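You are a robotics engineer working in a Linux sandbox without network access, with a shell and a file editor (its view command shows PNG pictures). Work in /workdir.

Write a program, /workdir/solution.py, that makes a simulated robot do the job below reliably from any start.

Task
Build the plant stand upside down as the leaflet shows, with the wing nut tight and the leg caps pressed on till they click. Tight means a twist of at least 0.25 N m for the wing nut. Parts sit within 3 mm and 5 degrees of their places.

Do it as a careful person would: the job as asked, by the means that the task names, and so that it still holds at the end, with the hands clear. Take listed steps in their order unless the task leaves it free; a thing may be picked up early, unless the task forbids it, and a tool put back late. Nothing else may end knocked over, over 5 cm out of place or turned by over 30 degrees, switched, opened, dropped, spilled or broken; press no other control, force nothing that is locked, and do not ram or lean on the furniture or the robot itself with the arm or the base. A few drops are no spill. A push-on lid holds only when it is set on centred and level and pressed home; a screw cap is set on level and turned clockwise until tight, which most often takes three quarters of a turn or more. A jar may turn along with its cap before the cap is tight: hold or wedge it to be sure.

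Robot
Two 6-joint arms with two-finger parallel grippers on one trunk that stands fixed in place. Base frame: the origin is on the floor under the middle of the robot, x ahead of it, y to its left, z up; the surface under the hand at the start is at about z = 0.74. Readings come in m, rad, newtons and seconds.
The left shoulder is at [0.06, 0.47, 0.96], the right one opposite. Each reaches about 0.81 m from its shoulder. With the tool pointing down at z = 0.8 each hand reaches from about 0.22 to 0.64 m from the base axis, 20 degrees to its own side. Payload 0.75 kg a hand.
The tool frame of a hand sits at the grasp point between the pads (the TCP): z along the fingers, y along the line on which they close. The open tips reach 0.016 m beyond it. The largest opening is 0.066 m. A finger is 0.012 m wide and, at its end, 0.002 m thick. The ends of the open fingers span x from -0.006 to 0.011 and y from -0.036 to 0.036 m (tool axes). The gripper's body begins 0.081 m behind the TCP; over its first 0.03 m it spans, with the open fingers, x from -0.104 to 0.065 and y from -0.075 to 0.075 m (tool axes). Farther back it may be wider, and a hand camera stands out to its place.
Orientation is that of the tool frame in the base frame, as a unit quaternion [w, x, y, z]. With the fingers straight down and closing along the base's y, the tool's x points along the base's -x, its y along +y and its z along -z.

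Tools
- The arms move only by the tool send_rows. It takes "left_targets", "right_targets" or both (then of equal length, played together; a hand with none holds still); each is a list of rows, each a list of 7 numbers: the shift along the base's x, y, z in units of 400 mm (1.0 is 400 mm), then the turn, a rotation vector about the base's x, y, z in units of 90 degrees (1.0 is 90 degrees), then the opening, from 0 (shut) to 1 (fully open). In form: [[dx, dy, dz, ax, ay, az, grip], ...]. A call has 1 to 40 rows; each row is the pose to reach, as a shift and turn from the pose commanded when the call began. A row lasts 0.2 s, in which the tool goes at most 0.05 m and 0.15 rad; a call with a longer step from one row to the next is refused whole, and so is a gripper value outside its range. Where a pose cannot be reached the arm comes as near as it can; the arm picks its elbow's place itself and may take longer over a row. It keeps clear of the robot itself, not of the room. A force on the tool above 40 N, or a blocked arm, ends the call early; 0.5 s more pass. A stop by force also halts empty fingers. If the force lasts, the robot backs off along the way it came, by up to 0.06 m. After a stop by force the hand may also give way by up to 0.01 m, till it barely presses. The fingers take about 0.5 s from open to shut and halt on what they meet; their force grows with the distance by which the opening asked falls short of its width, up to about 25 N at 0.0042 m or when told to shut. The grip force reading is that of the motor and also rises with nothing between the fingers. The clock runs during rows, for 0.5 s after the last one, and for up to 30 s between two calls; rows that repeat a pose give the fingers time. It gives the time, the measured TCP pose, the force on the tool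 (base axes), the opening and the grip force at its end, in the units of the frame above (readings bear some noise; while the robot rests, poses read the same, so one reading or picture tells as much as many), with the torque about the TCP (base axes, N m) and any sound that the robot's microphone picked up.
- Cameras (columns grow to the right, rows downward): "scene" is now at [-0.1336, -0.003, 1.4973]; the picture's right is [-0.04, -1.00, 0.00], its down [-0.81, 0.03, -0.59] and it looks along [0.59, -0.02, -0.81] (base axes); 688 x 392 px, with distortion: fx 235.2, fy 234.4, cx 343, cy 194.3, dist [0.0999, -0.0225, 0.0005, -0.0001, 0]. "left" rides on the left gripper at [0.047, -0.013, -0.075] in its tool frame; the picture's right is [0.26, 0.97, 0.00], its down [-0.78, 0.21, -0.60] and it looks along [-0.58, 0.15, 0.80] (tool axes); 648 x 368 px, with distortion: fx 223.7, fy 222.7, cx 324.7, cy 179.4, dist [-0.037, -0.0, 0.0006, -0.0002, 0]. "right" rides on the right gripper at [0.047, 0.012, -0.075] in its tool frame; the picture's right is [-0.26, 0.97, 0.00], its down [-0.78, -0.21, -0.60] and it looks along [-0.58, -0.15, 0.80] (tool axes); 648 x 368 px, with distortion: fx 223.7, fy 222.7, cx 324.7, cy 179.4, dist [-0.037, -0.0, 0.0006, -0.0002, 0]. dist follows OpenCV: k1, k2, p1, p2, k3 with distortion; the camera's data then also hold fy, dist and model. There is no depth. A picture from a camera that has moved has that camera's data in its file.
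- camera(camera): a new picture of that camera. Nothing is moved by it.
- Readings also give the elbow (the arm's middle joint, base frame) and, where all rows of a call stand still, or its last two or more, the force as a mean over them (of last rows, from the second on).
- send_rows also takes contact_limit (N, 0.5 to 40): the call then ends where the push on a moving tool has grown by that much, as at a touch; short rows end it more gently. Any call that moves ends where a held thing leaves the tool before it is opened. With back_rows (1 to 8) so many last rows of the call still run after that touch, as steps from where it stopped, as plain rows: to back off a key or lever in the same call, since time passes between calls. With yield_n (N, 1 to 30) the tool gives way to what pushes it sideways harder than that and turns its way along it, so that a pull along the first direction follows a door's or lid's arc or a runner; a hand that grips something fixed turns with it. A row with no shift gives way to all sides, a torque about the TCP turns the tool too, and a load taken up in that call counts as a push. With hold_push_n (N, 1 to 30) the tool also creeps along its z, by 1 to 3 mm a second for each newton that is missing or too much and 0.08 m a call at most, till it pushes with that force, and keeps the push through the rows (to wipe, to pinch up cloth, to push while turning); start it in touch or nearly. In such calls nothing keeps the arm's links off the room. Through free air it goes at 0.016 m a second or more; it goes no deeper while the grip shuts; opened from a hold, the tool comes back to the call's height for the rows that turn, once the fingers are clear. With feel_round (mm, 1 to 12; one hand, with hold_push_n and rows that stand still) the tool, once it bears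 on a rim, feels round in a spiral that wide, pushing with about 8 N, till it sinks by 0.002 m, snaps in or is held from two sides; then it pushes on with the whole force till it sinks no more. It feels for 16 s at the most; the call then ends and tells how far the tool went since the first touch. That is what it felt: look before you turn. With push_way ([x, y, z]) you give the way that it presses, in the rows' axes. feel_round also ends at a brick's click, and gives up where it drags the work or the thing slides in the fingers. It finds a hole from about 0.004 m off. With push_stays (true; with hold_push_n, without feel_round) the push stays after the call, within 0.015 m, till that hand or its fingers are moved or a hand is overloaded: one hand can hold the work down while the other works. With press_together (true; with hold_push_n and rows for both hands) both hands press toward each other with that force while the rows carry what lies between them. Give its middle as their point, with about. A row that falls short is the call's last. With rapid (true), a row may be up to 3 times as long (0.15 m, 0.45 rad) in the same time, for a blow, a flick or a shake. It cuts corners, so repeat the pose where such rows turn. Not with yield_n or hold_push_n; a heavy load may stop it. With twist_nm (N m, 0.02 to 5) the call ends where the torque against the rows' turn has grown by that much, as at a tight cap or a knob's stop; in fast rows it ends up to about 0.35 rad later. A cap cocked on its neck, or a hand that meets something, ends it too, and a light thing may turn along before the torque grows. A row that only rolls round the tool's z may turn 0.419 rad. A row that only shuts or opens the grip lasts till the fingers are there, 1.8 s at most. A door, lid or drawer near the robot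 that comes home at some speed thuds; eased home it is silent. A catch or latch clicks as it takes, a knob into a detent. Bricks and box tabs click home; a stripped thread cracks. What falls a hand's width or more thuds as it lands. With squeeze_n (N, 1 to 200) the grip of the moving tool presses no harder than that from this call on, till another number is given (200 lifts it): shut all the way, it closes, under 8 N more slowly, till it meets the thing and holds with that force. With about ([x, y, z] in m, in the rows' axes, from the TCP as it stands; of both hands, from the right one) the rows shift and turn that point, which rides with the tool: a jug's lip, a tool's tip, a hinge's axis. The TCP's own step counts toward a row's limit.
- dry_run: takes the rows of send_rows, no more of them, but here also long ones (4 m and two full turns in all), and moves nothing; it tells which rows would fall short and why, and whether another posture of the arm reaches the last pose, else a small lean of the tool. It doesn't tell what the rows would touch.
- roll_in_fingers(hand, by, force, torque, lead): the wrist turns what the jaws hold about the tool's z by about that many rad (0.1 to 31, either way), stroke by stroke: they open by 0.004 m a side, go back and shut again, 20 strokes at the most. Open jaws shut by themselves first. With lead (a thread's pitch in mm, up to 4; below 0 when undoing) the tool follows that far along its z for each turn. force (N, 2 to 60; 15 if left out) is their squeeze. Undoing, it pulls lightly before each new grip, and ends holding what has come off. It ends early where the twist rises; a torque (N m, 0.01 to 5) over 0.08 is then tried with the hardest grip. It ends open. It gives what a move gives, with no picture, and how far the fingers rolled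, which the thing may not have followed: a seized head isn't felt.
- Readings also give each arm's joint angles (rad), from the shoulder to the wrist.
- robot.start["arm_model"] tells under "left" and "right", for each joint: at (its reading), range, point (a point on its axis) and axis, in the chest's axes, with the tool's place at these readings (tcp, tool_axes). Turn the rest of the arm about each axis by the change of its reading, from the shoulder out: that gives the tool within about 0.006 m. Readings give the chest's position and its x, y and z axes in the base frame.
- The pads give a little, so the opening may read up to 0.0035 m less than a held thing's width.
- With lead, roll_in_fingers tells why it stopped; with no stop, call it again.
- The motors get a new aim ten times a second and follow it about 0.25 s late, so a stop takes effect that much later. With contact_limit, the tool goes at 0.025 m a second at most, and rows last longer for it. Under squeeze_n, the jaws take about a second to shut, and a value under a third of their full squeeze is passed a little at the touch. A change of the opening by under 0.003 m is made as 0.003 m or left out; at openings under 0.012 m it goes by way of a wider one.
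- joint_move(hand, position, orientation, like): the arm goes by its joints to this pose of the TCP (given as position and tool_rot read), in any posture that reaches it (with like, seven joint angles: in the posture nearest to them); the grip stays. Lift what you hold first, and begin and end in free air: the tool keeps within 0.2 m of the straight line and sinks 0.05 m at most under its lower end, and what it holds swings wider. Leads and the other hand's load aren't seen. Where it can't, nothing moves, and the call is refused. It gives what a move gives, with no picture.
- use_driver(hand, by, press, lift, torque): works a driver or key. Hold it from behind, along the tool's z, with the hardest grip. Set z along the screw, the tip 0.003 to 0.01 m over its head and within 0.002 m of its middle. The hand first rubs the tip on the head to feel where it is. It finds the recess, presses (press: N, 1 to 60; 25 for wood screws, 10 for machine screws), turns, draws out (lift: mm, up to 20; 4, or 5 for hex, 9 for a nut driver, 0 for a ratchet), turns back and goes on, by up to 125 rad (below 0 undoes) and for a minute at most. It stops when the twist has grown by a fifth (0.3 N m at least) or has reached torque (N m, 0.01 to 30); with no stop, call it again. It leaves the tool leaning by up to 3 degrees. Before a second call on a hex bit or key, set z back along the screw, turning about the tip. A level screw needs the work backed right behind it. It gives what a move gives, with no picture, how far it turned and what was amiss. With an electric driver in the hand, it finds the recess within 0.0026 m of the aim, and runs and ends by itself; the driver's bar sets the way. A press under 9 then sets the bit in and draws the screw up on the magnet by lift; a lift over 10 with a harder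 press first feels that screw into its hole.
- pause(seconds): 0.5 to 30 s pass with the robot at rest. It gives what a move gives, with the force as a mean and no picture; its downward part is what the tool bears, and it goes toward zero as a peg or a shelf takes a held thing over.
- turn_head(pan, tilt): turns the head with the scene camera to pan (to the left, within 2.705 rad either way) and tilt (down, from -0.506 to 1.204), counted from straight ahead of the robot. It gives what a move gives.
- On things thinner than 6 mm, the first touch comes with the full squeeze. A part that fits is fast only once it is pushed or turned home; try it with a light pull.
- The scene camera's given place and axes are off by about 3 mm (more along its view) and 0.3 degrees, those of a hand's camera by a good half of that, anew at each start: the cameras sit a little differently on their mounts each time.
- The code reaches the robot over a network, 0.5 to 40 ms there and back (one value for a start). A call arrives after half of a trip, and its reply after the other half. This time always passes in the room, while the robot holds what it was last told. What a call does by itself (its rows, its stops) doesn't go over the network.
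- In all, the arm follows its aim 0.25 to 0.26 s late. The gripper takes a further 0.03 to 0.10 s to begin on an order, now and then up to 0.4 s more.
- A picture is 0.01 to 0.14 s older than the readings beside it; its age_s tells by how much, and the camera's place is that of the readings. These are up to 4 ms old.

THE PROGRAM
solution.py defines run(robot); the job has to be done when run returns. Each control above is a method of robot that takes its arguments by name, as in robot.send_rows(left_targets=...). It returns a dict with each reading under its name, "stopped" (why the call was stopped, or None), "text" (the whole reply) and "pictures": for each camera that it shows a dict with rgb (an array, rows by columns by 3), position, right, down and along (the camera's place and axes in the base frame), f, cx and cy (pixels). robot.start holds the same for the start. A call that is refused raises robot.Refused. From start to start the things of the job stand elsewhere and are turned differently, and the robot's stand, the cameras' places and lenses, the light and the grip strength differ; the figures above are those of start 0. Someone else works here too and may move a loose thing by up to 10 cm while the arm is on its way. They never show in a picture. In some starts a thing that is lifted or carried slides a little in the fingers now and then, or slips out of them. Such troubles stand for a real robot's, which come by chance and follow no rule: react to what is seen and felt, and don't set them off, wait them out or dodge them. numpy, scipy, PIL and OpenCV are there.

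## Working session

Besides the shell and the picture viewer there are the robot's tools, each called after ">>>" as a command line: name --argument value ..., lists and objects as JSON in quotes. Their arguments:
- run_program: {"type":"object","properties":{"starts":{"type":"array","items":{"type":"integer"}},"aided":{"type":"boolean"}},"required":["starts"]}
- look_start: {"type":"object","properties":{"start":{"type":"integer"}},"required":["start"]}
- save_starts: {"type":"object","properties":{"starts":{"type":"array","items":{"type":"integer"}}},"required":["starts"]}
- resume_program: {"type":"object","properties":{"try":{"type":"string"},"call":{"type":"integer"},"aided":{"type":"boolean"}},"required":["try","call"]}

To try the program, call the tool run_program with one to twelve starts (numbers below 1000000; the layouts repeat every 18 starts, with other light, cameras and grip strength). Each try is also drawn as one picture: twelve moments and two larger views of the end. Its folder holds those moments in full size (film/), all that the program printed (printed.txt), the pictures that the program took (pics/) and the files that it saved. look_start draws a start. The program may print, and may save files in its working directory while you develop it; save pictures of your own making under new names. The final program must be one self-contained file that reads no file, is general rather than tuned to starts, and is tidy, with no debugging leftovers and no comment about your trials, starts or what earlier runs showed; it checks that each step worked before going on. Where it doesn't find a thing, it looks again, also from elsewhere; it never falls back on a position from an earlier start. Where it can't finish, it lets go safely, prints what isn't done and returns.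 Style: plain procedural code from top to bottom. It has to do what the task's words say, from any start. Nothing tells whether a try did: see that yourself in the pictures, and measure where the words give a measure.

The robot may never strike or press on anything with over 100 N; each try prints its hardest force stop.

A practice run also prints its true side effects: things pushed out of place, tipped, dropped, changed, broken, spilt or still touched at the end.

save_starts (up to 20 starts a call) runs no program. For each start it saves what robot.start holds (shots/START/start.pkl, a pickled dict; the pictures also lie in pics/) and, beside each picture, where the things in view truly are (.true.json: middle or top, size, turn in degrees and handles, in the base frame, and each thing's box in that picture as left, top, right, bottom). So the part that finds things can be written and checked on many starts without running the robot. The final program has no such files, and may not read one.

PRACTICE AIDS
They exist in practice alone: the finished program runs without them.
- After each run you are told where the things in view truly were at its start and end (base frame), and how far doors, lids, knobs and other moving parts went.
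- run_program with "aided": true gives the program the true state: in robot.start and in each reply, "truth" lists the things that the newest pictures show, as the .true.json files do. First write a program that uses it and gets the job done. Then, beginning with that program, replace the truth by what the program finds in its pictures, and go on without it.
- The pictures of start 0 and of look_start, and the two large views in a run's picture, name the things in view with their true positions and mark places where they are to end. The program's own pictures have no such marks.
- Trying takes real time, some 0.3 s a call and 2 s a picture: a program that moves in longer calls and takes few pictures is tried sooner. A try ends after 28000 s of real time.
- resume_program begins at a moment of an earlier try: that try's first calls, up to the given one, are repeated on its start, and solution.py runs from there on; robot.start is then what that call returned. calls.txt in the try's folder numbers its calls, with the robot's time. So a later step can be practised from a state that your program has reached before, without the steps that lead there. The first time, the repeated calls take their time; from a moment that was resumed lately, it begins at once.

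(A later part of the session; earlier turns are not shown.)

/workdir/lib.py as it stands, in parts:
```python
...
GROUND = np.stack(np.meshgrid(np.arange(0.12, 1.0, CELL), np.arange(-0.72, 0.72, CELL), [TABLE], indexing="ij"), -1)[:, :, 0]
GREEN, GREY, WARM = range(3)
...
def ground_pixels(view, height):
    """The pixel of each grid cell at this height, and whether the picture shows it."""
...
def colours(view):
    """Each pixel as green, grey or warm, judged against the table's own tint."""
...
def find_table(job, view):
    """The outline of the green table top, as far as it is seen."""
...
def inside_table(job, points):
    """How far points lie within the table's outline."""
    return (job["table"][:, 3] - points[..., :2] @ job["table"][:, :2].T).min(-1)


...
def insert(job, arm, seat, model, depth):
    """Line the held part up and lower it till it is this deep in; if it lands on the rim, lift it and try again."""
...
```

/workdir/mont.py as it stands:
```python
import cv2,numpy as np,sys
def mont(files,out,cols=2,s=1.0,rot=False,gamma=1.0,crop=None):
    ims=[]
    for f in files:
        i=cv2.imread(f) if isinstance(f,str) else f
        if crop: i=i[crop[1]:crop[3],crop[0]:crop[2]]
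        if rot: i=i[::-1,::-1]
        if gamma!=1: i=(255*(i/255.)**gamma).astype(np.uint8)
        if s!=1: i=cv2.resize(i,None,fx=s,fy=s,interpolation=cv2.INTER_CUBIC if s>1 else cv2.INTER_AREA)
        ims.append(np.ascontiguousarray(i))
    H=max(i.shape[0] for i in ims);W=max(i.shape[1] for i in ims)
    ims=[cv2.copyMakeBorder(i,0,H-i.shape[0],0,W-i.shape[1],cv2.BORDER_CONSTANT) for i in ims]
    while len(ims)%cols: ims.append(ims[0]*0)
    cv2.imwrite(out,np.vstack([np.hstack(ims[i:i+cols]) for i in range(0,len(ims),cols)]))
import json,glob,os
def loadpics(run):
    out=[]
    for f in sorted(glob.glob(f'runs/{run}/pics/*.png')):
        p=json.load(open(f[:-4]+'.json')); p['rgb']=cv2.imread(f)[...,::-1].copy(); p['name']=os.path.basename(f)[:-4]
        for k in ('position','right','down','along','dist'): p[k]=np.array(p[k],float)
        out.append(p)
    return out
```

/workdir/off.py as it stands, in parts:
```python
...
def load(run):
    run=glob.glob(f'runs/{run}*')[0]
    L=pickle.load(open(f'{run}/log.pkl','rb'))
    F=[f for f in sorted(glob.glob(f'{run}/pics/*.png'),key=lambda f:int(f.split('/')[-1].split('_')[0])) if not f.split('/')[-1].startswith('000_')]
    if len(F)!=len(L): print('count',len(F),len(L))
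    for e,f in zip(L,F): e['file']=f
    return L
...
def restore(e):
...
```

```bash
cd /workdir; cat src/p4_motion.py src/p5_ways.py; cat src/dbg.py src/xrun.py off.py fake.py rep.py
```

```text
# ---------------------------------------------------------------- moving an arm
# "offsets" turn the joint readings into true angles. Gravity and friction leave each joint
# short of its aim, so the aim leads by as much; "bias" is what experience adds to that for
# either way of turning. "burden" is a mass at a place in the tool frame, below zero for a push.

LINK_MASSES = (0.53, 0.54, 0.21)
FRICTION = np.array([2.6, 11.3, 6.0, 1.9, 3.4, 3.0]) * 1e-3
LOAD_FRICTION = np.array([0.0, 1.8, 0.4, 0.6, 0.3, 0.0]) * 1e-3
SOFTNESS = np.array([23.0, 5.3, 3.1, 17.7, 8.1, 84.0]) * 1e-3
SHOULDER_STRENGTH = 8.3
NO_BURDEN = (0.0, np.zeros(3))


class Setback(Exception):
    """A step did not work and has to be taken up afresh."""


def take_readings(job, reply):
    """The joint angles are coarse, so they are touched up to agree with the tool's position."""
    for hand in HANDS:
        joints = np.delete(reply[hand + "_joint angles"], 2) * JOINT_SIGNS[hand]
        places = forward(hand, varied(joints))[:, :3, 3]
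        slopes = (places[1:] - places[0]) / 1e-4
        touch_up = slopes @ np.linalg.solve(slopes.T @ slopes + 0.05 * np.eye(3), reply[hand + "_position"] - places[0])
        job[hand].update(joints=joints + np.clip(touch_up, -0.0015, 0.0015), opening=reply[hand + "_opening"],
                         twist=abs(reply[hand + "_wrist_torque"][2]))
        job[hand].update(force=np.array(reply.get(hand + "_mean force", reply[hand + "_ft_force"])), torque=np.array(reply[hand + "_wrist_torque"]), raw=joints)  #D
    job["heard"] += "".join(line for line in reply["text"].splitlines() if line.startswith("heard"))
    job["calls"] = job.get("calls", -1) + 1  #D
    for line in reply["text"].split("\n"):  #D
        if not line.startswith(("time", "left_", "right_", "left joints", "right joints", "chest", "head", "stops so far")): note("TEXT", line)  #D


def true_joints(arm):
    return arm["joints"] + arm["offsets"]


def tool_pose(arm):
    return forward(arm["hand"], true_joints(arm))


def gravity_torque(hand, joints, burden):
    joints = varied(joints)
    poses = forward(hand, joints)
    moment = (LINK_MASSES[0] * UPPER_ARM * np.cos(joints[..., 1] + ELBOW_BEND) + LINK_MASSES[1] * wrist_of(poses)[..., 2]
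              + LINK_MASSES[2] * poses[..., 2, 3] + burden[0] * place_of(poses, burden[1])[..., 2])
    return 9.81 * (moment[..., :1] - moment[..., 1:]) / 1e-4


def overloaded(hand, joints, burden):
    """Whether the shoulder is too weak to rise in this posture; it can still hold and sink."""
    return gravity_torque(hand, joints, burden)[..., 1] > SHOULDER_STRENGTH


def aim_for(arm, joints, sides):
    """The aim that brings the joints to these true angles from the given sides, or rests them there."""
    torque = gravity_torque(arm["hand"], joints, arm["burden"])
    down, up = arm["bias"]
    aim = (joints - arm["offsets"] - SOFTNESS * torque + (up + down) / 2
           + sides * (FRICTION + LOAD_FRICTION * np.abs(torque) + (up - down) / 2))
    return np.clip(aim, JOINT_LOW - 0.02, JOINT_HIGH + 0.025)


def take_charge(job, arm):
    """Command the arm to stay where it is, so that its aim is known."""
    aim, hand = aim_for(arm, true_joints(arm), 0), arm["hand"]
    pose = forward(hand, aim)
    try:
        take_readings(job, job["robot"].joint_move(
            hand=hand, position=pose[:3, 3].tolist(), like=np.insert(aim * JOINT_SIGNS[hand], 2, 0).tolist(),
            orientation=np.roll(Rotation.from_matrix(pose[:3, :3]).as_quat(), 1).tolist()))
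        arm["aim"] = aim
    except job["robot"].Refused as refusal:
        note("REFUSED", refusal)  #D
        arm["aim"] = arm["joints"]


def send_aims(job, arm, aims, pace=0.025):
    """Run the arm through these joint aims, at most pace metres a row."""
    hand, track = arm["hand"], [arm["aim"]]
    for aim in aims:
        step = difference(*forward(hand, np.array([track[-1], aim])))
        count = int(1 + max(np.linalg.norm(step[:3]) / pace, np.linalg.norm(step[3:]) / 0.12, np.abs(aim - track[-1]).max() / 0.14))
        track += list(np.linspace(track[-1], aim, count + 1)[1:])
    for first in range(1, len(track), 40):
        part = np.array(track[first:first + 40])
        origin, poses = forward(hand, arm["aim"]), forward(hand, part)
        rows = np.c_[(poses[:, :3, 3] - origin[:3, 3]) / 0.4, rotation_vector(poses[:, :3, :3] @ origin[:3, :3].T) / (np.pi / 2),
                     np.full(len(part), arm["grip"])]
        reply = job["robot"].send_rows(**{hand + "_targets": rows.tolist()})
        take_readings(job, reply)
        arm["aim"] = part[-1]
        if reply["stopped"]:
            if arm["opening"] < 0.004:
                arm["burden"] = NO_BURDEN
            else:
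                arm["bumps"].append(tool_pose(arm))
            take_charge(job, arm)
            raise Setback("the %s arm was stopped: %s" % (hand, reply["stopped"]))


def follow(job, arm, track, pace=0.025, free=True):
    """Move through these true joint angles and rest there. A joint that starts or turns back
    first takes up its slack. A move through free air improves the bias."""
    last, sides, aims = true_joints(arm), np.zeros(6), []
    for joints in track:
        ways = np.where(np.abs(joints - last) > 4e-4, np.sign(joints - last), sides)
        if not aims or np.any(ways[1:3] != sides[1:3]):
            aims.append(aim_for(arm, last, ways))
        aims.append(aim_for(arm, joints, ways))
        last, sides = joints, ways
    send_aims(job, arm, aims + aims[-1:] * 2 + [aim_for(arm, last, 0)], pace)
    short = last - true_joints(arm)
    if free and np.abs(short).max() > 0.05:
        note("short", short)  #D
        arm["bumps"].append(forward(arm["hand"], last))
        take_charge(job, arm)
        raise Setback("the %s arm fell short of its goal" % arm["hand"])
    if free:
        arm["bias"] = np.clip(arm["bias"] + 0.5 * np.clip(short, -0.008, 0.008) * [sides < 0, sides > 0], -0.015, 0.015)
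    LAGS.append((arm["hand"], arm["burden"][0], free, len(track), sides, short))  #D


def glide(job, arm, goal, pace=0.02, free=True):
    """Move the tool in a straight line."""
    start = tool_pose(arm)
    step = difference(start, goal)
    count = int(1 + max(np.linalg.norm(step[:3]) / 0.012, np.linalg.norm(step[3:]) / 0.1))
    track = backward(arm["hand"], np.array([nudged(start, step * share) for share in np.linspace(0, 1, count + 1)[1:]]))
    if np.abs(np.diff(np.vstack([true_joints(arm), track]), axis=0)).max() > 1:
        raise Setback("the %s wrist would have to turn over" % arm["hand"])
    follow(job, arm, np.clip(track, JOINT_LOW + arm["offsets"], JOINT_HIGH + arm["offsets"]), pace, free)


def steer(job, arm, goal, focus, height_spread=0.0006, tilt_spread=0.008, free=True):
    """One small move that brings the focus (tool frame) to its goal with as few joints as will do."""
    hand, joints = arm["hand"], true_joints(arm)
    poses = forward(hand, varied(joints))
    errors = np.c_[place_of(goal, focus) - place_of(poses, focus), rotation_vector(goal[:3, :3] @ np.swapaxes(poses[:, :3, :3], 1, 2))]
    errors /= (0.0002, 0.0002, height_spread, tilt_spread, tilt_spread, 0.003)
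    slopes = (errors[0] - errors[1:]).T / 1e-4
    spreads = np.array([0.02, 0.012, 0.03, 0.02, 0.04, 0.08])
    while True:
        step = np.linalg.solve(slopes.T @ slopes + trust(*spreads), slopes.T @ errors[0])
        worth = np.abs(step) / 0.0008
        worth[(arm["joints"] + step < JOINT_LOW - 0.01) & (step < 0)] = 0
        if step[1] < 0 and overloaded(hand, joints, arm["burden"]):
            worth[1] = 0
        worth[spreads < 1e-6] = 1
        if worth.min() >= 1:
            break
        spreads[worth.argmin()] = 1e-7
    follow(job, arm, [joints + step], 0.02, free)


def settle(job, arm, goal, focus=TIP, within=0.001, free=True):
    """Close in on a pose by the joint readings."""
    for _ in range(4):
        pose = tool_pose(arm)
        error, turn = place_of(goal, focus) - place_of(pose, focus), rotation_vector(goal[:3, :3] @ pose[:3, :3].T)
        if np.linalg.norm(error * (1, 1, 0.4)) < within and np.linalg.norm(turn * (1, 1, 5)) < 30 * within:
            break
        steer(job, arm, goal, focus, free=free)


def set_opening(job, arm, opening):
    grip = min(1.0, opening / FULL_OPENING)
    if grip != arm["grip"]:
        arm["grip"] = grip
        send_aims(job, arm, [arm["aim"]] * 4)


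# ---------------------------------------------------------------- keeping clear
# A block is a list of boxes with a pose.

TRUNK = ([(-0.3, 0.14, -0.6, 0.6, 0.0, 0.95), (-0.3, 0.176, -0.7, 0.7, 0.0, 0.855)], np.eye(4))


def obstacles(job, without=()):
    blocks = job["fixtures"] + [TRUNK]
    for thing in job["things"]:
        if all(thing is not other for other in without):
            blocks = blocks + (thing["zone"] if thing["pose"] is None else [(thing["model"]["boxes"], thing["pose"])])
    return blocks


def clearance(blocks, points):
    """For each set of points (sets, points, 3), the distance to the nearest box, up to 5 cm."""
    gap = np.full(len(points), 0.05)
    low, high = points.min(1) - 0.05, points.max(1) + 0.05
    for boxes, pose in blocks:
        boxes = np.array(boxes)
        first, last = boxes[:, ::2].min(0), boxes[:, 1::2].max(0)
        middle, half = place_of(pose, (first + last) / 2), np.abs(pose[:3, :3]) @ (last - first) / 2
        sets = np.flatnonzero(np.all((high > middle - half) & (low < middle + half), axis=1))
        local = apply(inverse(pose), points[sets])
        near = np.all((local > first - 0.05) & (local < last + 0.05), axis=-1)
        local, distance = local[near], 0.05
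        for box in boxes:
            outside = np.maximum(box[::2] - local, local - box[1::2])
            distance = np.minimum(distance, np.linalg.norm(np.maximum(outside, 0), axis=1) + np.minimum(outside.max(1), 0))
        np.minimum.at(gap, sets[np.nonzero(near)[0]], distance)
    return gap


def room(blocks, poses, points):
    """Clearance of points that ride with the tool, from the table too."""
    placed = apply(poses, points)
    return np.minimum(clearance(blocks, placed), placed[..., 2].min(1) - TABLE)


def hand_points(arm):
    points = gripper_points(max(arm["opening"], arm["grip"] * FULL_OPENING))
    return np.vstack([points, apply(arm["hold"], arm["load"]["model"]["points"])]) if arm["load"] else points


def route(arm, start, goal, height, side, timing):
    """Joint angles along a way that rises, swings round the shoulder by a point to one side, and sinks."""
    hand, shoulder = arm["hand"], SHOULDER[arm["hand"]]
    ends = forward(hand, np.array([start, goal]))[:, :3, 3] - shoulder
    share = np.linspace(0, 1, 25)
    across = np.interp(share, (0.12, 0.88), (0, 1))
    bearing = np.interp(across, (0, 1), np.arctan2(ends[:, 1], ends[:, 0]))
    places = np.interp(across, (0, 1), np.hypot(ends[:, 0], ends[:, 1]))[:, None] * about(2, bearing)[..., 0]
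    places += np.interp(across, (0, 0.4, 0.6, 1), (0, 1, 1, 0))[:, None] * side
    if height < 0:
        places[:, 2] = np.interp(share, (0.2, 0.45, 0.55, 0.8), (ends[0, 2], *[ends[:, 2].min()] * 2, ends[1, 2]))
    else:
        places[:, 2] = np.interp(share, (0, 0.12, 0.88, 1), (ends[0, 2], *[ends[:, 2].max() + height] * 2, ends[1, 2]))
    axes = forward(hand, start + np.interp(share, timing, (0, 1))[:, None] * (goal - start))[:, :3, :3]
    wrists = places - HAND_LENGTH * axes[..., 2]
    longest = np.linalg.norm(wrist_of(forward(hand, JOINT_LOW + arm["offsets"])) - shoulder)
    radius = np.linalg.norm(wrists[:, :2], axis=1)
    wrists[:, :2] *= (np.clip(radius, 0.2, np.sqrt(np.maximum(longest ** 2 - wrists[:, 2] ** 2, 0.04))) / radius)[:, None]
    track = backward(hand, frame(axes, shoulder + wrists + HAND_LENGTH * axes[..., 2]))
    track[0], track[-1] = start, goal
    return track


def drivable(arm, track):
    readings, steps = track[1:-1] - arm["offsets"], np.diff(track, axis=0)
    if np.abs(steps).max() > 1.6 or np.any((readings < JOINT_LOW - 0.02) | (readings > JOINT_HIGH + 0.02)):
        return False
    return arm["burden"][0] < 0.3 or np.minimum(steps[:, 1], 0) @ overloaded(arm["hand"], track[:-1], arm["burden"]) > -0.012


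def find_way(job, arm, goal):
    """The cheapest way with room to spare, or else the roomiest, with the share of room it lacks. A load is carried low."""
    hand, blocks, points = arm["hand"], obstacles(job, [arm["load"]]), hand_points(arm)
    start, end = true_joints(arm), backward(hand, goal)
    sides = [np.zeros(3)] + [reach * about(2, angle)[:, 0] for reach in (0.06, 0.13) for angle in np.arange(8) * np.pi / 4]
    options = [(max(height, -0.01) * (3 if arm["load"] else 0.3) + np.linalg.norm(side) + 0.01 * k, height, side, timing)
               for height in (-1, 0, 0.015, 0.035, 0.07, 0.11, 0.15, 0.2) for side in sides
               for k, timing in enumerate([(0.12, 0.88), (0.42, 0.58), (0.12, 0.4), (0.6, 0.88)])]
    ends = room(blocks, forward(hand, np.array([start, end])), points)
    best = (-0.75, None)
    for _, height, side, timing in sorted(options, key=lambda option: option[0]):
        track = route(arm, start, end, height, side, timing)
        if not drivable(arm, track):
            continue
        for count in (9, 25, 97):
            steps = np.linspace(0, len(track) - 1, count)
            poses = forward(hand, np.array([np.interp(steps, np.arange(len(track)), joint) for joint in track.T]).T)
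            gone = np.linalg.norm(poses[:, None, :3] - poses[[0, -1], :3], axis=2) @ (0.05, 0.05, 0.05, 1)
            wanted = np.minimum((ends - 0.003 + 0.15 * gone).min(1), 0.012 if arm["load"] else 0.025)
            spare = ((room(blocks, poses, points) - wanted) / np.maximum(wanted, 0.008)).min()
            if spare <= best[0]:
                break
        else:
            best = (spare, track)
            if spare >= 0:
                break
    if best[0] < 0: note("tight way", hand, round(best[0], 2))  #D
    return best


def travel(job, arm, goal):
    """Go to a pose round whatever is in the way, with the other arm parked."""
    if not job[OTHER_HAND[arm["hand"]]]["parked"]:
        park(job, job[OTHER_HAND[arm["hand"]]])
    spare, track = find_way(job, arm, goal)
    if spare < -0.3 and not arm["load"] and not arm["parked"]:
        park(job, arm)
        spare, track = find_way(job, arm, goal)
    drive(job, arm, track)


def among_legs(job, arm, track):
    """Whether a way leads low past a loose leg, which the hand could knock over if it has been moved."""
    points = apply(forward(arm["hand"], np.array(track)), hand_points(arm)).reshape(-1, 3)
    points = points[points[:, 2] < TABLE + POST_HEIGHT + 0.005]
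    return len(points) > 0 and any(np.linalg.norm(points[:, :2] - leg["pose"][:2, 3], axis=1).min() < 0.1
                                   for leg in loose(job, "leg") if leg is not arm["load"])


def drive(job, arm, track):
    """Follow a way; among loose legs, a stretch at a time and with a look round after each."""
    if track is None:
        raise Setback("there is no free way for the %s arm" % arm["hand"])
    kept = [track[0]]
    for joints in track[1:-1]:
        if np.abs(joints - kept[-1]).max() > 0.02:
            kept.append(joints)
    kept, done, arm["parked"] = kept + [track[-1]], 0, False
    gone = np.r_[0, np.cumsum(np.linalg.norm(np.diff(forward(arm["hand"], np.array(kept))[:, :3, 3], axis=0), axis=1))]
    for k in range(1, len(kept) - 1):
        if gone[k] > gone[done] + 0.11 and gone[k] < gone[-1] - 0.04 and arm["burden"][0] < 0.3 and among_legs(job, arm, kept[k:k + 7]):
            follow(job, arm, kept[done + 1:k + 1], 0.025 if arm["load"] else 0.04)
            watch(job, hand_view(job, arm))
            watch(job, scene_view(job, clear=False))
            done = k
    follow(job, arm, kept[done + 1:], 0.025 if arm["load"] else 0.04)


def park(job, arm):
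    """Fold the arm beside its shoulder, out of the scene camera's view."""
    if not arm["parked"]:
        outward = np.sign(SHOULDER[arm["hand"]][1]) * 0.55
        goal = frame(pointing_down(outward), SHOULDER[arm["hand"]] + about(2, outward) @ (0.25, 0, 0.06))
        drive(job, arm, find_way(job, arm, goal)[1])
        arm["parked"] = True


import pickle, time
LOG, LAGS, VERBOSE = [], [], False
TROUBLES, NOTES = [], [None]
def note(*a, **k):
    print(*a, **k, file=NOTES[0], flush=True)
def keep_state(job, step):
    if NOTES[0]:
        st = {k: v for k, v in job.items() if k != "robot"}
        st["things"] = [light(t) for t in job["things"]]; st["top"] = None
        for h in HANDS:
            a = job[h]
            st[h] = dict(a, lens={k: v for k, v in a["lens"].items() if k in ("focal", "centre", "dist")}, load=next((i for i, t in enumerate(job["things"]) if t is a["load"]), None))
        pickle.dump((step.__name__, st), open("state_%04d.pkl" % job["calls"], "wb"))
def revive(robot, st):
    job = dict(st, robot=robot)
    job["things"] = [dict(t, model=MODELS[t["kind"]]) for t in st["things"]]; job["top"] = job["things"][0]
    for kind, seat in job["built"]: job["top"]["model"] = joined_model(job["top"]["model"], placed_model(MODELS[kind], seat))
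    for h in HANDS:
        job[h] = dict({"bumps": []}, **st[h]); job[h].update(load=None if st[h]["load"] is None else job["things"][st[h]["load"]], lens=dict(st[h]["lens"], blind=np.zeros((368, 648), bool)))
    return job
def mm(x): return (np.array(x)*1000).round(1)
def light(t): return {k: v for k, v in t.items() if k != "model"}
def record(job, arm, picture):
    a = arm and {k: (light(v) if k == "load" and v else v) for k, v in arm.items() if k != "lens"}
    LOG.append(dict(n=len(LOG), call=job.get("calls"), hand=arm and arm["hand"], arm=a, things=[light(t) for t in job["things"]], built=list(job.get("built", [])),
                    table=job.get("table"), fixtures=job["fixtures"], picture={k: v for k, v in picture.items() if k != "rgb"}))
    job["calls"] = job.get("calls", -1) + 1
def save_log():
    pickle.dump(LOG, open("log.pkl", "wb")); pickle.dump(LAGS, open("lags.pkl", "wb"))
def truth_pose(t):
    R = about(2, np.radians(t['yaw'])); c = np.array(t['centre'], float); c[2] = t['foot_top_z'][0]
    if 'top' in t['name']: c[2] += 0.02
    if 'gold' in t['name']: c += R @ [-0.04, -0.04, 0]
    return frame(R, c)
KINDS = {'oak top': 'top', 'short gold leg': 'leg', 'clamp disc': 'disc', 'wing nut': 'nut', 'leg cap': 'cap'}
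def truth_things(truth):
    out = []
    for t in truth:
        if t['name'] in KINDS:
            P = truth_pose(t)
            if not any(o['kind'] == KINDS[t['name']] and apart(o['pose'], P) < 0.003 for o in out):
                out.append(dict(kind=KINDS[t['name']], pose=P, model=MODELS[KINDS[t['name']]]))
    return out
np.set_printoptions(precision=4, suppress=True, linewidth=200)

_run = run
def run(robot):
    NOTES[0] = open("notes.txt", "w")
    try:
        _run(robot)
    finally:
        save_log(); print(len(TROUBLES), "setbacks")
from lib import *
from mont import mont, loadpics
import glob, json
def load(run):
    run=glob.glob(f'runs/{run}*')[0]
    L=pickle.load(open(f'{run}/log.pkl','rb'))
    F=[f for f in sorted(glob.glob(f'{run}/pics/*.png'),key=lambda f:int(f.split('/')[-1].split('_')[0])) if not f.split('/')[-1].startswith('000_')]
    if len(F)!=len(L): print('count',len(F),len(L))
    for e,f in zip(L,F): e['file']=f
    return L
def at(L,call): return min(L,key=lambda e:abs(e['call']+1-call))
def restore(e):
    p=dict(e['picture']); p['rgb']=cv2.imread(e['file'])[...,::-1].copy()
    things=[dict(t,model=MODELS[t['kind']]) for t in e['things']]
    job=dict(things=things,fixtures=e['fixtures'],table=e['table'],built=e['built'],left=dict(load=None),right=dict(load=None),top=things[0])
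    for kind,seat in e['built']: job['top']['model']=joined_model(job['top']['model'],placed_model(MODELS[kind],seat))
    if e['arm'] is None:
        v=make_view(p); v['rgb']=p['rgb']; return job,None,v
    arm=dict(e['arm']); job[arm['hand']]=arm
    if arm['load']: arm['load']=min([t for t in things if t['kind']==arm['load']['kind'] and t['pose'] is not None],key=lambda t:np.abs(t['pose']-arm['load']['pose']).sum())
    v=make_view(p,tool_pose(arm)@arm['mount']); v['blind']=finger_mask(v,arm['mount'],arm['opening']); v['rgb']=p['rgb']; arm['lens']=make_view(p)
    return job,arm,v
def draw(v,items,s=2,gamma=0.7):
    im=cv2.resize((255*(v['rgb'][...,::-1]/255.)**gamma).astype(np.uint8),None,fx=s,fy=s,interpolation=cv2.INTER_CUBIC)
    for model,pose,others in items:
        P,uv,n=visible_edges(v,model,pose,others)
        if len(P)==0: continue
        o,st=nearest_edges(v,uv,n,1)
        for p,a,b in zip(uv,o,st):
            cv2.circle(im,(int((p[0]+.5)*s*16-8),int((p[1]+.5)*s*16-8)),14,(0,255,0) if abs(a)<1 and b>0.06 else (0,0,255),-1,cv2.LINE_AA,4)
    return im
def show(e,s=2,gamma=0.7,fit=True):
    """all known things as fitted"""
    job,arm,v=restore(e); back=inverse(v['pose']); items=[]
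    for t in job['things']:
        if arm and arm['load'] is t:
            f=refine(v,t['model'],inverse(arm['mount'])@arm['hold'],trust(.003,.003,.003,.05,.05,.03))
            items.append((t['model'],f['pose'] if fit else inverse(arm['mount'])@arm['hold'],()))
        elif t['pose'] is not None:
            items.append((t['model'],back@(fit_resting(job,v,t,t['pose'])['pose'] if fit else t['pose']),neighbours(job,v,t)))
    im=draw(v,items,s,gamma); cv2.putText(im,str(e['call']+1),(5,20),0,0.7,(0,255,255),2); return im
"""Planner check without the robot: perfect tracking and perfect sight."""
import sys,time,lib,traceback
from lib import *
from sv import surveys
from plan import plot
S=surveys()
class Robot:
    class Refused(Exception): pass
    def turn_head(self,**k): pass
def setup(s):
    d=S[s]; st=pickle.load(open(f'shots/{s%18}/start.pkl','rb'))
    robot=Robot(); robot.start=st
    lib.take_charge=lambda job,arm: arm.update(aim=arm['joints'])
    lib.note=lambda *a,**k: None
    job=begin(robot); v=make_view(d['picture']); find_table(job,v); find_fixtures(job,v)
    T=truth_things(d['start']+d['truth'])
    for t in job['things']:
        c=[u for u in T if u['kind']==t['kind']]
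        if c: t['pose']=c[0]['pose']; T=[u for u in T if u is not c[0]]
        else: t['pose']=upright(0.3,-0.5,0.74); print('missing',t['kind'])
    def follow(job,arm,track,pace=0,free=True):
        q=np.vstack([true_joints(arm),np.array(track)])
        if arm['load'] and arm['burden'][0]>0.3 and free:
            back=np.minimum(np.diff(q[:,1]),0)@overloaded(arm['hand'],q[:-1],arm['burden'])
            if back<-0.012: print('   HEAVY BACK',round(back,3))
        arm['joints']=q[-1].copy(); job['calls']+=1
        if not free and arm['load'] and arm['burden'][0]<-0.9: job['heard']+='snap'
    def set_opening(job,arm,o):
        arm['grip']=min(1,o/.066); arm['opening']=min(o,.066) if o else arm['width']-0.001
    lib.follow=follow; lib.set_opening=set_opening
    lib.hand_view=lambda job,arm: None; lib.watch=lambda *a: None; lib.scene_view=lambda *a,**k: None
    lib.see_again=lambda job,view,thing,model=None: thing['pose']
    lib.check_hold=lambda job,arm,view: True
    lib.inspect=lambda *a: np.zeros(6)
    lib.confirm=lambda job,arm,thing,seat,model=None: build_in(job,thing,seat)
    def nut(job):
        arm=job['left']; seats = upright(0, 0, NUT_SEAT, np.arange(48) * np.pi / 24)
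        rolls = backward("left", (job["top"]["pose"] @ seats)[:, None] @ SCREWING_GRASPS)[..., 5]
        seat = bring(job, arm, "nut", seats, SCREWING_GRASPS, np.abs(rolls + 2.7)); n=arm['load']; let_go(job,arm); build_in(job,n,seat)
    def note(*a,**k):
        if str(a[0]).strip() in KEEP: print(*a,**k)
    lib.note=note
    return job,nut
KEEP=('relocate','drag','SETBACK','site','bring','tight way')
if __name__=='__main__':
    for s in map(int,sys.argv[1:]):
        print('#',s); t0=time.time(); job,nut=setup(s)
        for name,step in STEPS[1:]:
            try: (nut if step is fit_nut else step)(job)
            except Setback as e: print('FAILED',name,e,[f.name for f in traceback.extract_tb(e.__traceback__)]); lib.NOTES[0]=1; pickle.dump({k:v for k,v in job.items() if k!='robot'},open(f'v/fail{s}.pkl','wb')); cv2.imwrite(f'v/fail{s}.png',plot(job,f'{s} {e}')); break
        print('time',round(time.time()-t0),'calls',job['calls'])
"""short report of a batch: python rep.py 022"""
import sys,glob,re
for d in sorted(glob.glob(f'runs/{sys.argv[1]}_start*'),key=lambda d:int(d.split('start')[1])):
    N=open(d+'/notes.txt').read().splitlines(); out=[]; step=''
    for l in N:
        if l.startswith('== ') or ' == ' in l: step=l.split('== ')[1].split()[0]
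        if 'SETBACK' in l:
            t=re.sub(r'(the|commanded|pose|is now|measured one|stopped in row \d+ \(\w+ hand\):|\(the readings.*?\);)\s*','',l.split('SETBACK ')[1]); out.append(step.replace('fit_','')+': '+t[:70])
    print(d.split('start')[1],'|',' ; '.join(out[:int(sys.argv[2]) if len(sys.argv)>2 else 7]),'(%d)'%len(out))
```

```bash
cd /workdir; ls runs | tail -30; grep -v "^  see\|^  align" runs/028_start128/notes.txt | cut -c1-190 | head -120; python rep.py 028 9
```

```text
022_start83
022_start84
023_start82
024_start82
025_start0
026_start82
027_start72
027_start77
027_start78
027_start79
027_start86
027_start87
027_start89
027_start92
027_start93
027_start94
027_start98
027_start99
028_start100
028_start101
028_start102
028_start103
028_start106
028_start109
028_start110
028_start111
028_start113
028_start115
028_start125
028_start128
mount 1.0
mount 0.98
== get_bearings call 3 t 0
  found top [ 0.535 -0.036  0.76 ] 4 tilt 0.0 333 0.95
  found leg [0.413 0.182 0.74 ] -40 tilt 0.0 228 0.78
  found leg [ 0.459 -0.185  0.74 ] -91 tilt 0.0 198 0.69
  found leg [ 0.561 -0.373  0.74 ] -83 tilt 0.0 221 0.76
  found leg [0.647 0.212 0.74 ] 31 tilt 0.0 226 0.82
  found disc [0.471 0.401 0.74 ] 0 tilt 0.0 147 0.92
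  calib 213 0.87 0.9 [  1.3  -2.4  -1.6  -2.2 -25.7 -51.2]
  calib 267 0.9 0.8 [  3.   -4.4  -0.3  -2.7 -24.9 -44.9]
  calib 264 0.91 1.3 [  3.3  -3.6  -2.7  -3.6 -21.9 -47.1]
  calib 287 0.93 1.5 [  2.8  -4.1  -0.5  -5.  -24.9 -47.5]
  calib 271 0.91 1.5 [  2.8  -4.4   0.2  -4.9 -24.8 -47.2]
  calib 219 0.95 1.1 [-6.3  0.6 -3.7 20.  13.5 -2.2]
  calib 251 0.96 1.3 [-4.8 -1.1  0.6 19.3 13.7  1.2]
  calib 282 0.95 1.5 [-9.  -2.7  0.8 24.7 18.6 -9.6]
  calib 293 0.96 2.0 [ -9.2  -0.1  -4.4  25.8  22.2 -10.4]
  calib 262 0.94 2.1 [-8.6  1.1 -5.6 24.4 22.7 -7.8]
  found cap [ 0.405 -0.384  0.74 ] -33 tilt 0.0 90 0.97
  found cap [ 0.593 -0.198  0.74 ] -16 tilt 0.0 91 0.94
  found cap [ 0.373 -0.236  0.74 ] 34 tilt 0.0 92 0.95
  found cap [ 0.529 -0.555  0.74 ] 26 tilt 0.0 85 0.98
  found nut [0.648 0.449 0.74 ] -61 tilt 0.0 127 0.91
== place_top call 53 t 7
site [0.43 0.03] 2 0.624 now inf ['leg']
 relocate left leg to [0.423 0.221 0.74 ]
 took left leg [0.416 0.18  0.74 ] lean 0.0 op 0.0158 [ 0.  -0.1  0.1] call 59
site [0.43 0.03] 2 0.624 now inf []
 took right top [ 0.53 -0.04  0.76] lean 0.29 op 0.009 [ 0.5 -0.1  0.7] call 77
  slid 1 3.0 steps 8 lag [ 2.4 -3.9 -5.2  3.1  2.  -2.5] [-1.4 -0.9 -1.1]
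== gather_parts call 89 t 8
 drag left leg to [0.518 0.308 0.74 ]
 took left leg [0.652 0.208 0.74 ] lean 0.15 op 0.0158 [ 0.5 -0.4 -2.3] call 101
  slid 1 3.2 steps 8 lag [ 6.  16.3  8.5 20.3  3.7 25. ] [ 5.  -3.3  0.3]
  hold leg 53 0.93 [ 1.7 -6.8  1.2 12.6  1.1 23.1]
== share_caps call 114 t 9
 relocate right cap to [0.375 0.01  0.76 ]
TEXT stopped in row 5 (right hand): the force on the tool passed its limit at 45 N (the readings are from after the stop); the commanded pose is now the measured one
SETBACK the right arm was stopped: stopped in row 5 (right hand): the force on the tool passed its limit at 45 N (the readings are from after the stop); the commanded pose is now the measure
== share_caps call 129 t 10
 relocate right cap to [0.375 0.01  0.76 ]
 took right cap [ 0.372 -0.236  0.74 ] lean 0.01 op 0.0222 [-1.7 -3.   1.4] call 138
 relocate right cap to [0.414 0.085 0.76 ]
 took right cap [ 0.593 -0.199  0.74 ] lean 0.45 op 0.022 [ 0.5 -0.4  0.4] call 162
 relocate left cap to [0.372 0.344 0.74 ]
 took left cap [0.423 0.083 0.76 ] lean 0.0 op 0.0222 [1.1 0.6 0.9] call 200
 relocate left cap to [0.372 0.428 0.74 ]
 took left cap [0.387 0.011 0.76 ] lean 0.0 op 0.0222 [-0.3  0.8 -1.8] call 222
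== fit_leg call 241 t 17
site [ 0.43 -0.07] 2 0.565 now 0.623 ['leg']
 relocate right leg to [ 0.449 -0.263  0.74 ]
 took right leg [ 0.449 -0.195  0.74 ] lean 0.0 op 0.0158 [ 0.8  0.1 -0.1] call 252
site [ 0.43 -0.07] 2 0.565 now 0.623 []
 took right top [0.432 0.028 0.76 ] lean 0.31 op 0.009 [-1.2  0.2 -0.1] call 268
  slid 1 2.6 steps 5 lag [ -8.9 -11.5  -1.3  -5.8   8.5   4.4] [ 0.9  5.6 -0.5]
 took right leg [ 0.451 -0.264  0.74 ] lean 0.15 op 0.0158 [-1.1  0.6  0. ] call 283
 bring right leg cost 2.19 torque 8.9 r 0.569
  hold leg 164 0.95 [-4.6  0.2 -2.8 -0.9 35.5 -3.9]
  sink 0:12.8 0:9.9 0:8.7 3:5.0
  in [-0.8 -0.7  4.9  6.8 13.4  1.4]
  sink 0:5.5 3:1.2 0:1.3 3:1.5 6:0.8
 inspect leg 187 0.99 [-0.8  0.1  0.4  6.1  8.2  0.9] call 306
== fit_leg call 306 t 20
 took right leg [ 0.553 -0.379  0.74 ] lean 0.15 op 0.0158 [0.4 0.3 1.2] call 313
 bring right leg cost 0.93 torque 6.4 r 0.416
  sink 0:13.4 0:10.1 0:8.3 0:5.8
  in [-0.2 -0.3  5.8 -1.  -1.1  0.2]
  sink 0:2.2 0:1.2 3:1.1 6:0.9
 inspect leg 258 0.94 [-0.6 -0.3  0.3 -3.7  2.1 -4. ] call 339
== fit_leg call 339 t 22
site [0.43 0.04] 2 0.565 now inf []
 took right top [ 0.435 -0.068  0.76 ] lean 0.31 op 0.009 [-2.5  0.3 -1.1] call 348
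TEXT stopped in row 6 (right hand): the held thing left the tool; the commanded pose is now the measured one
SETBACK the right arm was stopped: stopped in row 6 (right hand): the held thing left the tool; the commanded pose is now the measured one call 351
== fit_leg call 351 t 23
  below 71 0.22 [  4.6  -0.1  -1.5 -55.1  30.9 -50.5]
  found top [ 0.44  -0.064  0.76 ] 4 tilt 0.0 719 0.88
site [0.43 0.04] 2 0.565 now inf []
 took right top [ 0.434 -0.068  0.76 ] lean 0.3 op 0.009 [-0.5  0.4  0.6] call 361
TEXT stopped in row 8 (right hand): the held thing left the tool; the commanded pose is now the measured one
SETBACK the right arm was stopped: stopped in row 8 (right hand): the held thing left the tool; the commanded pose is now the measured one call 364
== fit_leg call 364 t 24
  below 90 0.28 [  1.   -2.4  -0.3 -22.9  13.7   4.2]
  found top [ 0.438 -0.061  0.76 ] 5 tilt 0.0 715 0.87
site [0.43 0.04] 2 0.565 now inf []
 took right top [ 0.433 -0.065  0.76 ] lean 0.3 op 0.009 [0.2 0.6 0.3] call 374
TEXT stopped in row 8 (right hand): the held thing left the tool; the commanded pose is now the measured one
SETBACK the right arm was stopped: stopped in row 8 (right hand): the held thing left the tool; the commanded pose is now the measured one call 378
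== fit_leg call 378 t 26
  below 67 0.19 [  1.8  -1.9 -37.2  22.8  -1.7   9.1]
  found top [ 0.438 -0.057  0.76 ] 4 tilt 0.0 720 0.88
site [0.43 0.04] 2 0.565 now inf []
 took right top [ 0.432 -0.061  0.76 ] lean 0.3 op 0.009 [-0.3  0.6 -0.5] call 389
TEXT stopped in row 7 (right hand): the held thing left the tool; the commanded pose is now the measured one
SETBACK the right arm was stopped: stopped in row 7 (right hand): the held thing left the tool; the commanded pose is now the measured one call 392
== fit_leg call 392 t 28
  below 83 0.24 [  2.7   0.4 -37.7 -19.8 -15.5 -19.2]
  found top [ 0.437 -0.055  0.76 ] 5 tilt 0.0 718 0.87
site [0.43 0.04] 2 0.565 now inf []
 took right top [ 0.431 -0.059  0.76 ] lean 0.3 op 0.009 [0.8 0.5 0.2] call 402
TEXT stopped in row 7 (right hand): the held thing left the tool; the commanded pose is now the measured one
SETBACK the right arm was stopped: stopped in row 7 (right hand): the held thing left the tool; the commanded pose is now the measured one call 406
== fit_leg call 406 t 30
  below 83 0.24 [ -0.   -3.5 -33.3 -71.1  -4.2   9.5]
  found top [ 0.431 -0.049  0.76 ] 6 tilt 0.0 716 0.87
site [0.43 0.03] 2 0.565 now inf []
 took right top [ 0.425 -0.052  0.76 ] lean 0.3 op 0.009 [ 0.7  0.2 -0.2] call 416
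TEXT stopped in row 6 (right hand): the held thing left the tool; the commanded pose is now the measured one
SETBACK the right arm was stopped: stopped in row 6 (right hand): the held thing left the tool; the commanded pose is now the measured one call 419
== fit_leg call 419 t 32
  below 54 0.17 [  0.4   0.7   2.4 -24.3  61.7 -21.4]
  found top [ 0.431 -0.049  0.76 ] 6 tilt 0.0 704 0.86
site [0.43 0.03] 2 0.565 now inf []
 took right top [ 0.425 -0.052  0.76 ] lean 0.3 op 0.009 [0.5 0.1 1.4] call 429
TEXT stopped in row 6 (right hand): the held thing left the tool; the commanded pose is now the measured one
SETBACK the right arm was stopped: stopped in row 6 (right hand): the held thing left the tool; the commanded pose is now the measured one call 432
== fit_leg call 432 t 34
  below 59 0.18 [  3.1   1.1  -5.3 -55.5  31.8 -58.1]
  found top [ 0.43  -0.049  0.76 ] 6 tilt 0.0 704 0.86
100 |  (0)
101 | get_bearings: top is not where it was call 35 ; get_bearings: top is not where it was call 52 ; get_bearings: top is not where it was call 69 ; get_bearings: top is not where it was call 86 ; get_bearings: top is not where it was call 103 ; leg: leg cannot be lined up with its place call 331 ; nut: left arm was stopped: held thing left tool; call 531 (7)
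102 | leg: right arm was stopped: held thing left tool; call 213 (1)
103 |  (0)
106 | nut: left arm was stopped: held thing left tool; call 342 (1)
109 | gather_parts: leg has been moved call 111 (1)
110 | share_caps: cap is not where it was call 126 ; leg: right arm was stopped: held thing left tool; call 215 (2)
111 |  (0)
113 | place_top: right arm was stopped: held thing left tool; call 73 ; place_top: leg has been moved call 80 ; leg: leg does not sit well in fingers call 377 (3)
115 | leg: left arm was stopped: held thing left tool; call 294 ; leg: left arm was stopped: held thing left tool; call 306 ; leg: leg does not sit well in fingers call 322 ; leg: left arm was stopped: held thing left tool; call 373 (4)
125 | share_caps: cap needs anor grasp call 210 ; nut: fingers missed top call 459 ; nut: nut has slipped call 499 (3)
128 | share_caps: right arm was stopped: force on tool passed its limit at 45 N call 129 ; leg: right arm was stopped: held thing left tool; call 351 ; leg: right arm was stopped: held thing left tool; call 364 ; leg: right arm was stopped: held thing left tool; call 378 ; leg: right arm was stopped: held thing left tool; call 392 ; leg: right arm was stopped: held thing left tool; call 406 ; leg: right arm was stopped: held thing left tool; call 419 ; leg: right arm was stopped: held thing left tool; call 432 ; leg: right arm was stopped: held thing left tool; call 445 (9)
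```

```bash
cd /workdir; cat plan.py | head -60; cat sv.py; cat v/m.py; ls runs/028_start110 | head -20; ls runs/028_start110/pics | head -8
```

```text
from lib import *
def plot(job,title='',extra=()):
    S=560; im=np.full((int(.85*S),int(1.44*S),3),255,np.uint8)
    def px(P): return np.c_[(0.72-P[:,1])*S,(0.85-P[:,0])*S].astype(np.int32)
    g=GROUND.reshape(-1,3); g=g[(inside_table(job,g)>0)&(g[:,0]<0.849)]; q=px(g); q[:,0]=np.clip(q[:,0],0,im.shape[1]-1)
    for d in ((0,0),(0,-1),(-1,0),(-1,-1)): im[q[:,1]+d[0],q[:,0]+d[1]]=(215,240,215)
    for boxes,pose in job['fixtures']+[TRUNK]: cv2.polylines(im,[cv2.convexHull(px(apply(pose,box_corners(boxes[0]))))],True,(150,150,150))
    for t in job['things']:
        if t['pose'] is None: continue
        for b in t['model']['boxes']: cv2.polylines(im,[cv2.convexHull(px(apply(t['pose'],box_corners(b))))],True,dict(top=(0,90,160),leg=(0,170,200),disc=(80,80,80),nut=(255,0,0),cap=(0,0,0))[t['kind']])
    for h in HANDS:
        for r in (0.01,0.3,0.5,0.6): cv2.circle(im,tuple(map(int,px(SHOULDER[h][None])[0])),int(r*S),(255,200,200))
    for P in extra:
        for p in px(P): cv2.circle(im,tuple(map(int,p)),1,(0,0,255),-1)
    cv2.putText(im,title,(5,20),0,0.6,(0,0,255),1)
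    return im
import pickle,glob,numpy as np,cv2
def surveys():
    out={}
    for f in sorted(glob.glob('runs/01[78]_start*/survey.pkl')):
        s=int(f.split('start')[1].split('/')[0]); out[s]=pickle.load(open(f,'rb'))
    return out
if __name__=='__main__':
    S=surveys()
    ims=[]
    for s,d in S.items():
        im=np.array(d['picture']['rgb'])[..., ::-1].copy()
        cv2.putText(im,str(s),(5,20),0,0.7,(0,0,255),2); ims.append(im)
    print(len(ims), d.keys(), {k:v for k,v in d['picture'].items() if k!='rgb'})
    for k in range(3):
        cv2.imwrite(f'v/sv{k}.png',np.vstack([np.hstack(ims[6*k+2*r:6*k+2*r+2]) for r in range(3)]))
"""montage: python v/m.py RUN call call ...  (or a-b range)"""
import sys; sys.path.insert(0,'.')
from off import *
L=load(sys.argv[1]); C=[]
for a in sys.argv[2:]:
    if '-' in a: lo,hi=map(int,a.split('-')); C+=[e for e in L if lo<=e['call']+1<=hi]
    else: C.append(at(L,int(a)))
print([e['call']+1 for e in C]); C=C[:8]
ims=[cv2.resize(show(e,1,0.6),(648,368)) for e in C]
if len(ims)%2: ims.append(ims[0]*0)
cv2.imwrite('v/a.png',np.vstack([np.hstack(ims[k:k+2]) for k in range(0,len(ims),2)]))
calls.txt
film
film.png
lags.pkl
log.pkl
notes.txt
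pics
printed.txt
solution.py
state_0003.pkl
state_0059.pkl
state_0095.pkl
state_0126.pkl
state_0203.pkl
state_0215.pkl
state_0255.pkl
state_0284.pkl
state_0318.pkl
state_0373.pkl
state_0401.pkl
000_left.json
000_left.png
000_right.json
000_right.png
000_scene.json
000_scene.png
008_scene.json
008_scene.png
```

```bash
cd /workdir; cat > v/tb.py <<'EOF'
import sys; sys.path.insert(0,'.')
from off import *
ims=[]
for r in sys.argv[1:]:
    L=load(r); e=L[0]; job,arm,v=restore(e)
    job['things']=[dict(t,pose=None) for t in job['things']]
    find_table(job,v)
    pixels,shown=ground_pixels(v,0)
    g=(shown&(colours(v)[pixels]==GREEN))
    im=v['rgb'][pixels][...,::-1].copy(); im[~shown]=0
    im2=im.copy(); im2[g]=(0,200,0); ins=inside_table(job,GROUND)>0
    edge=ins&~cv2.erode(ins.astype(np.uint8),np.ones((3,3))).astype(bool)
    im[edge]=(0,0,255); im2[edge]=(0,0,255)
    ims.append(np.hstack([cv2.resize(a[::-1,::-1],None,fx=2,fy=2,interpolation=cv2.INTER_NEAREST) for a in (im,im2)]))
    print(r,[round(float(GROUND[:,c,0][ins[:,c]].min()),3) if ins[:,c].any() else None for c in range(30,360,50)])
cv2.imwrite('v/a.png',np.vstack(ims))
EOF
python v/tb.py 028_start110 028_start128
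```

```text
028_start110 [0.312, 0.284, 0.26, 0.272, 0.284, 0.3, 0.316]
028_start128 [0.32, 0.316, 0.316, 0.316, 0.316, 0.316, 0.316]
```

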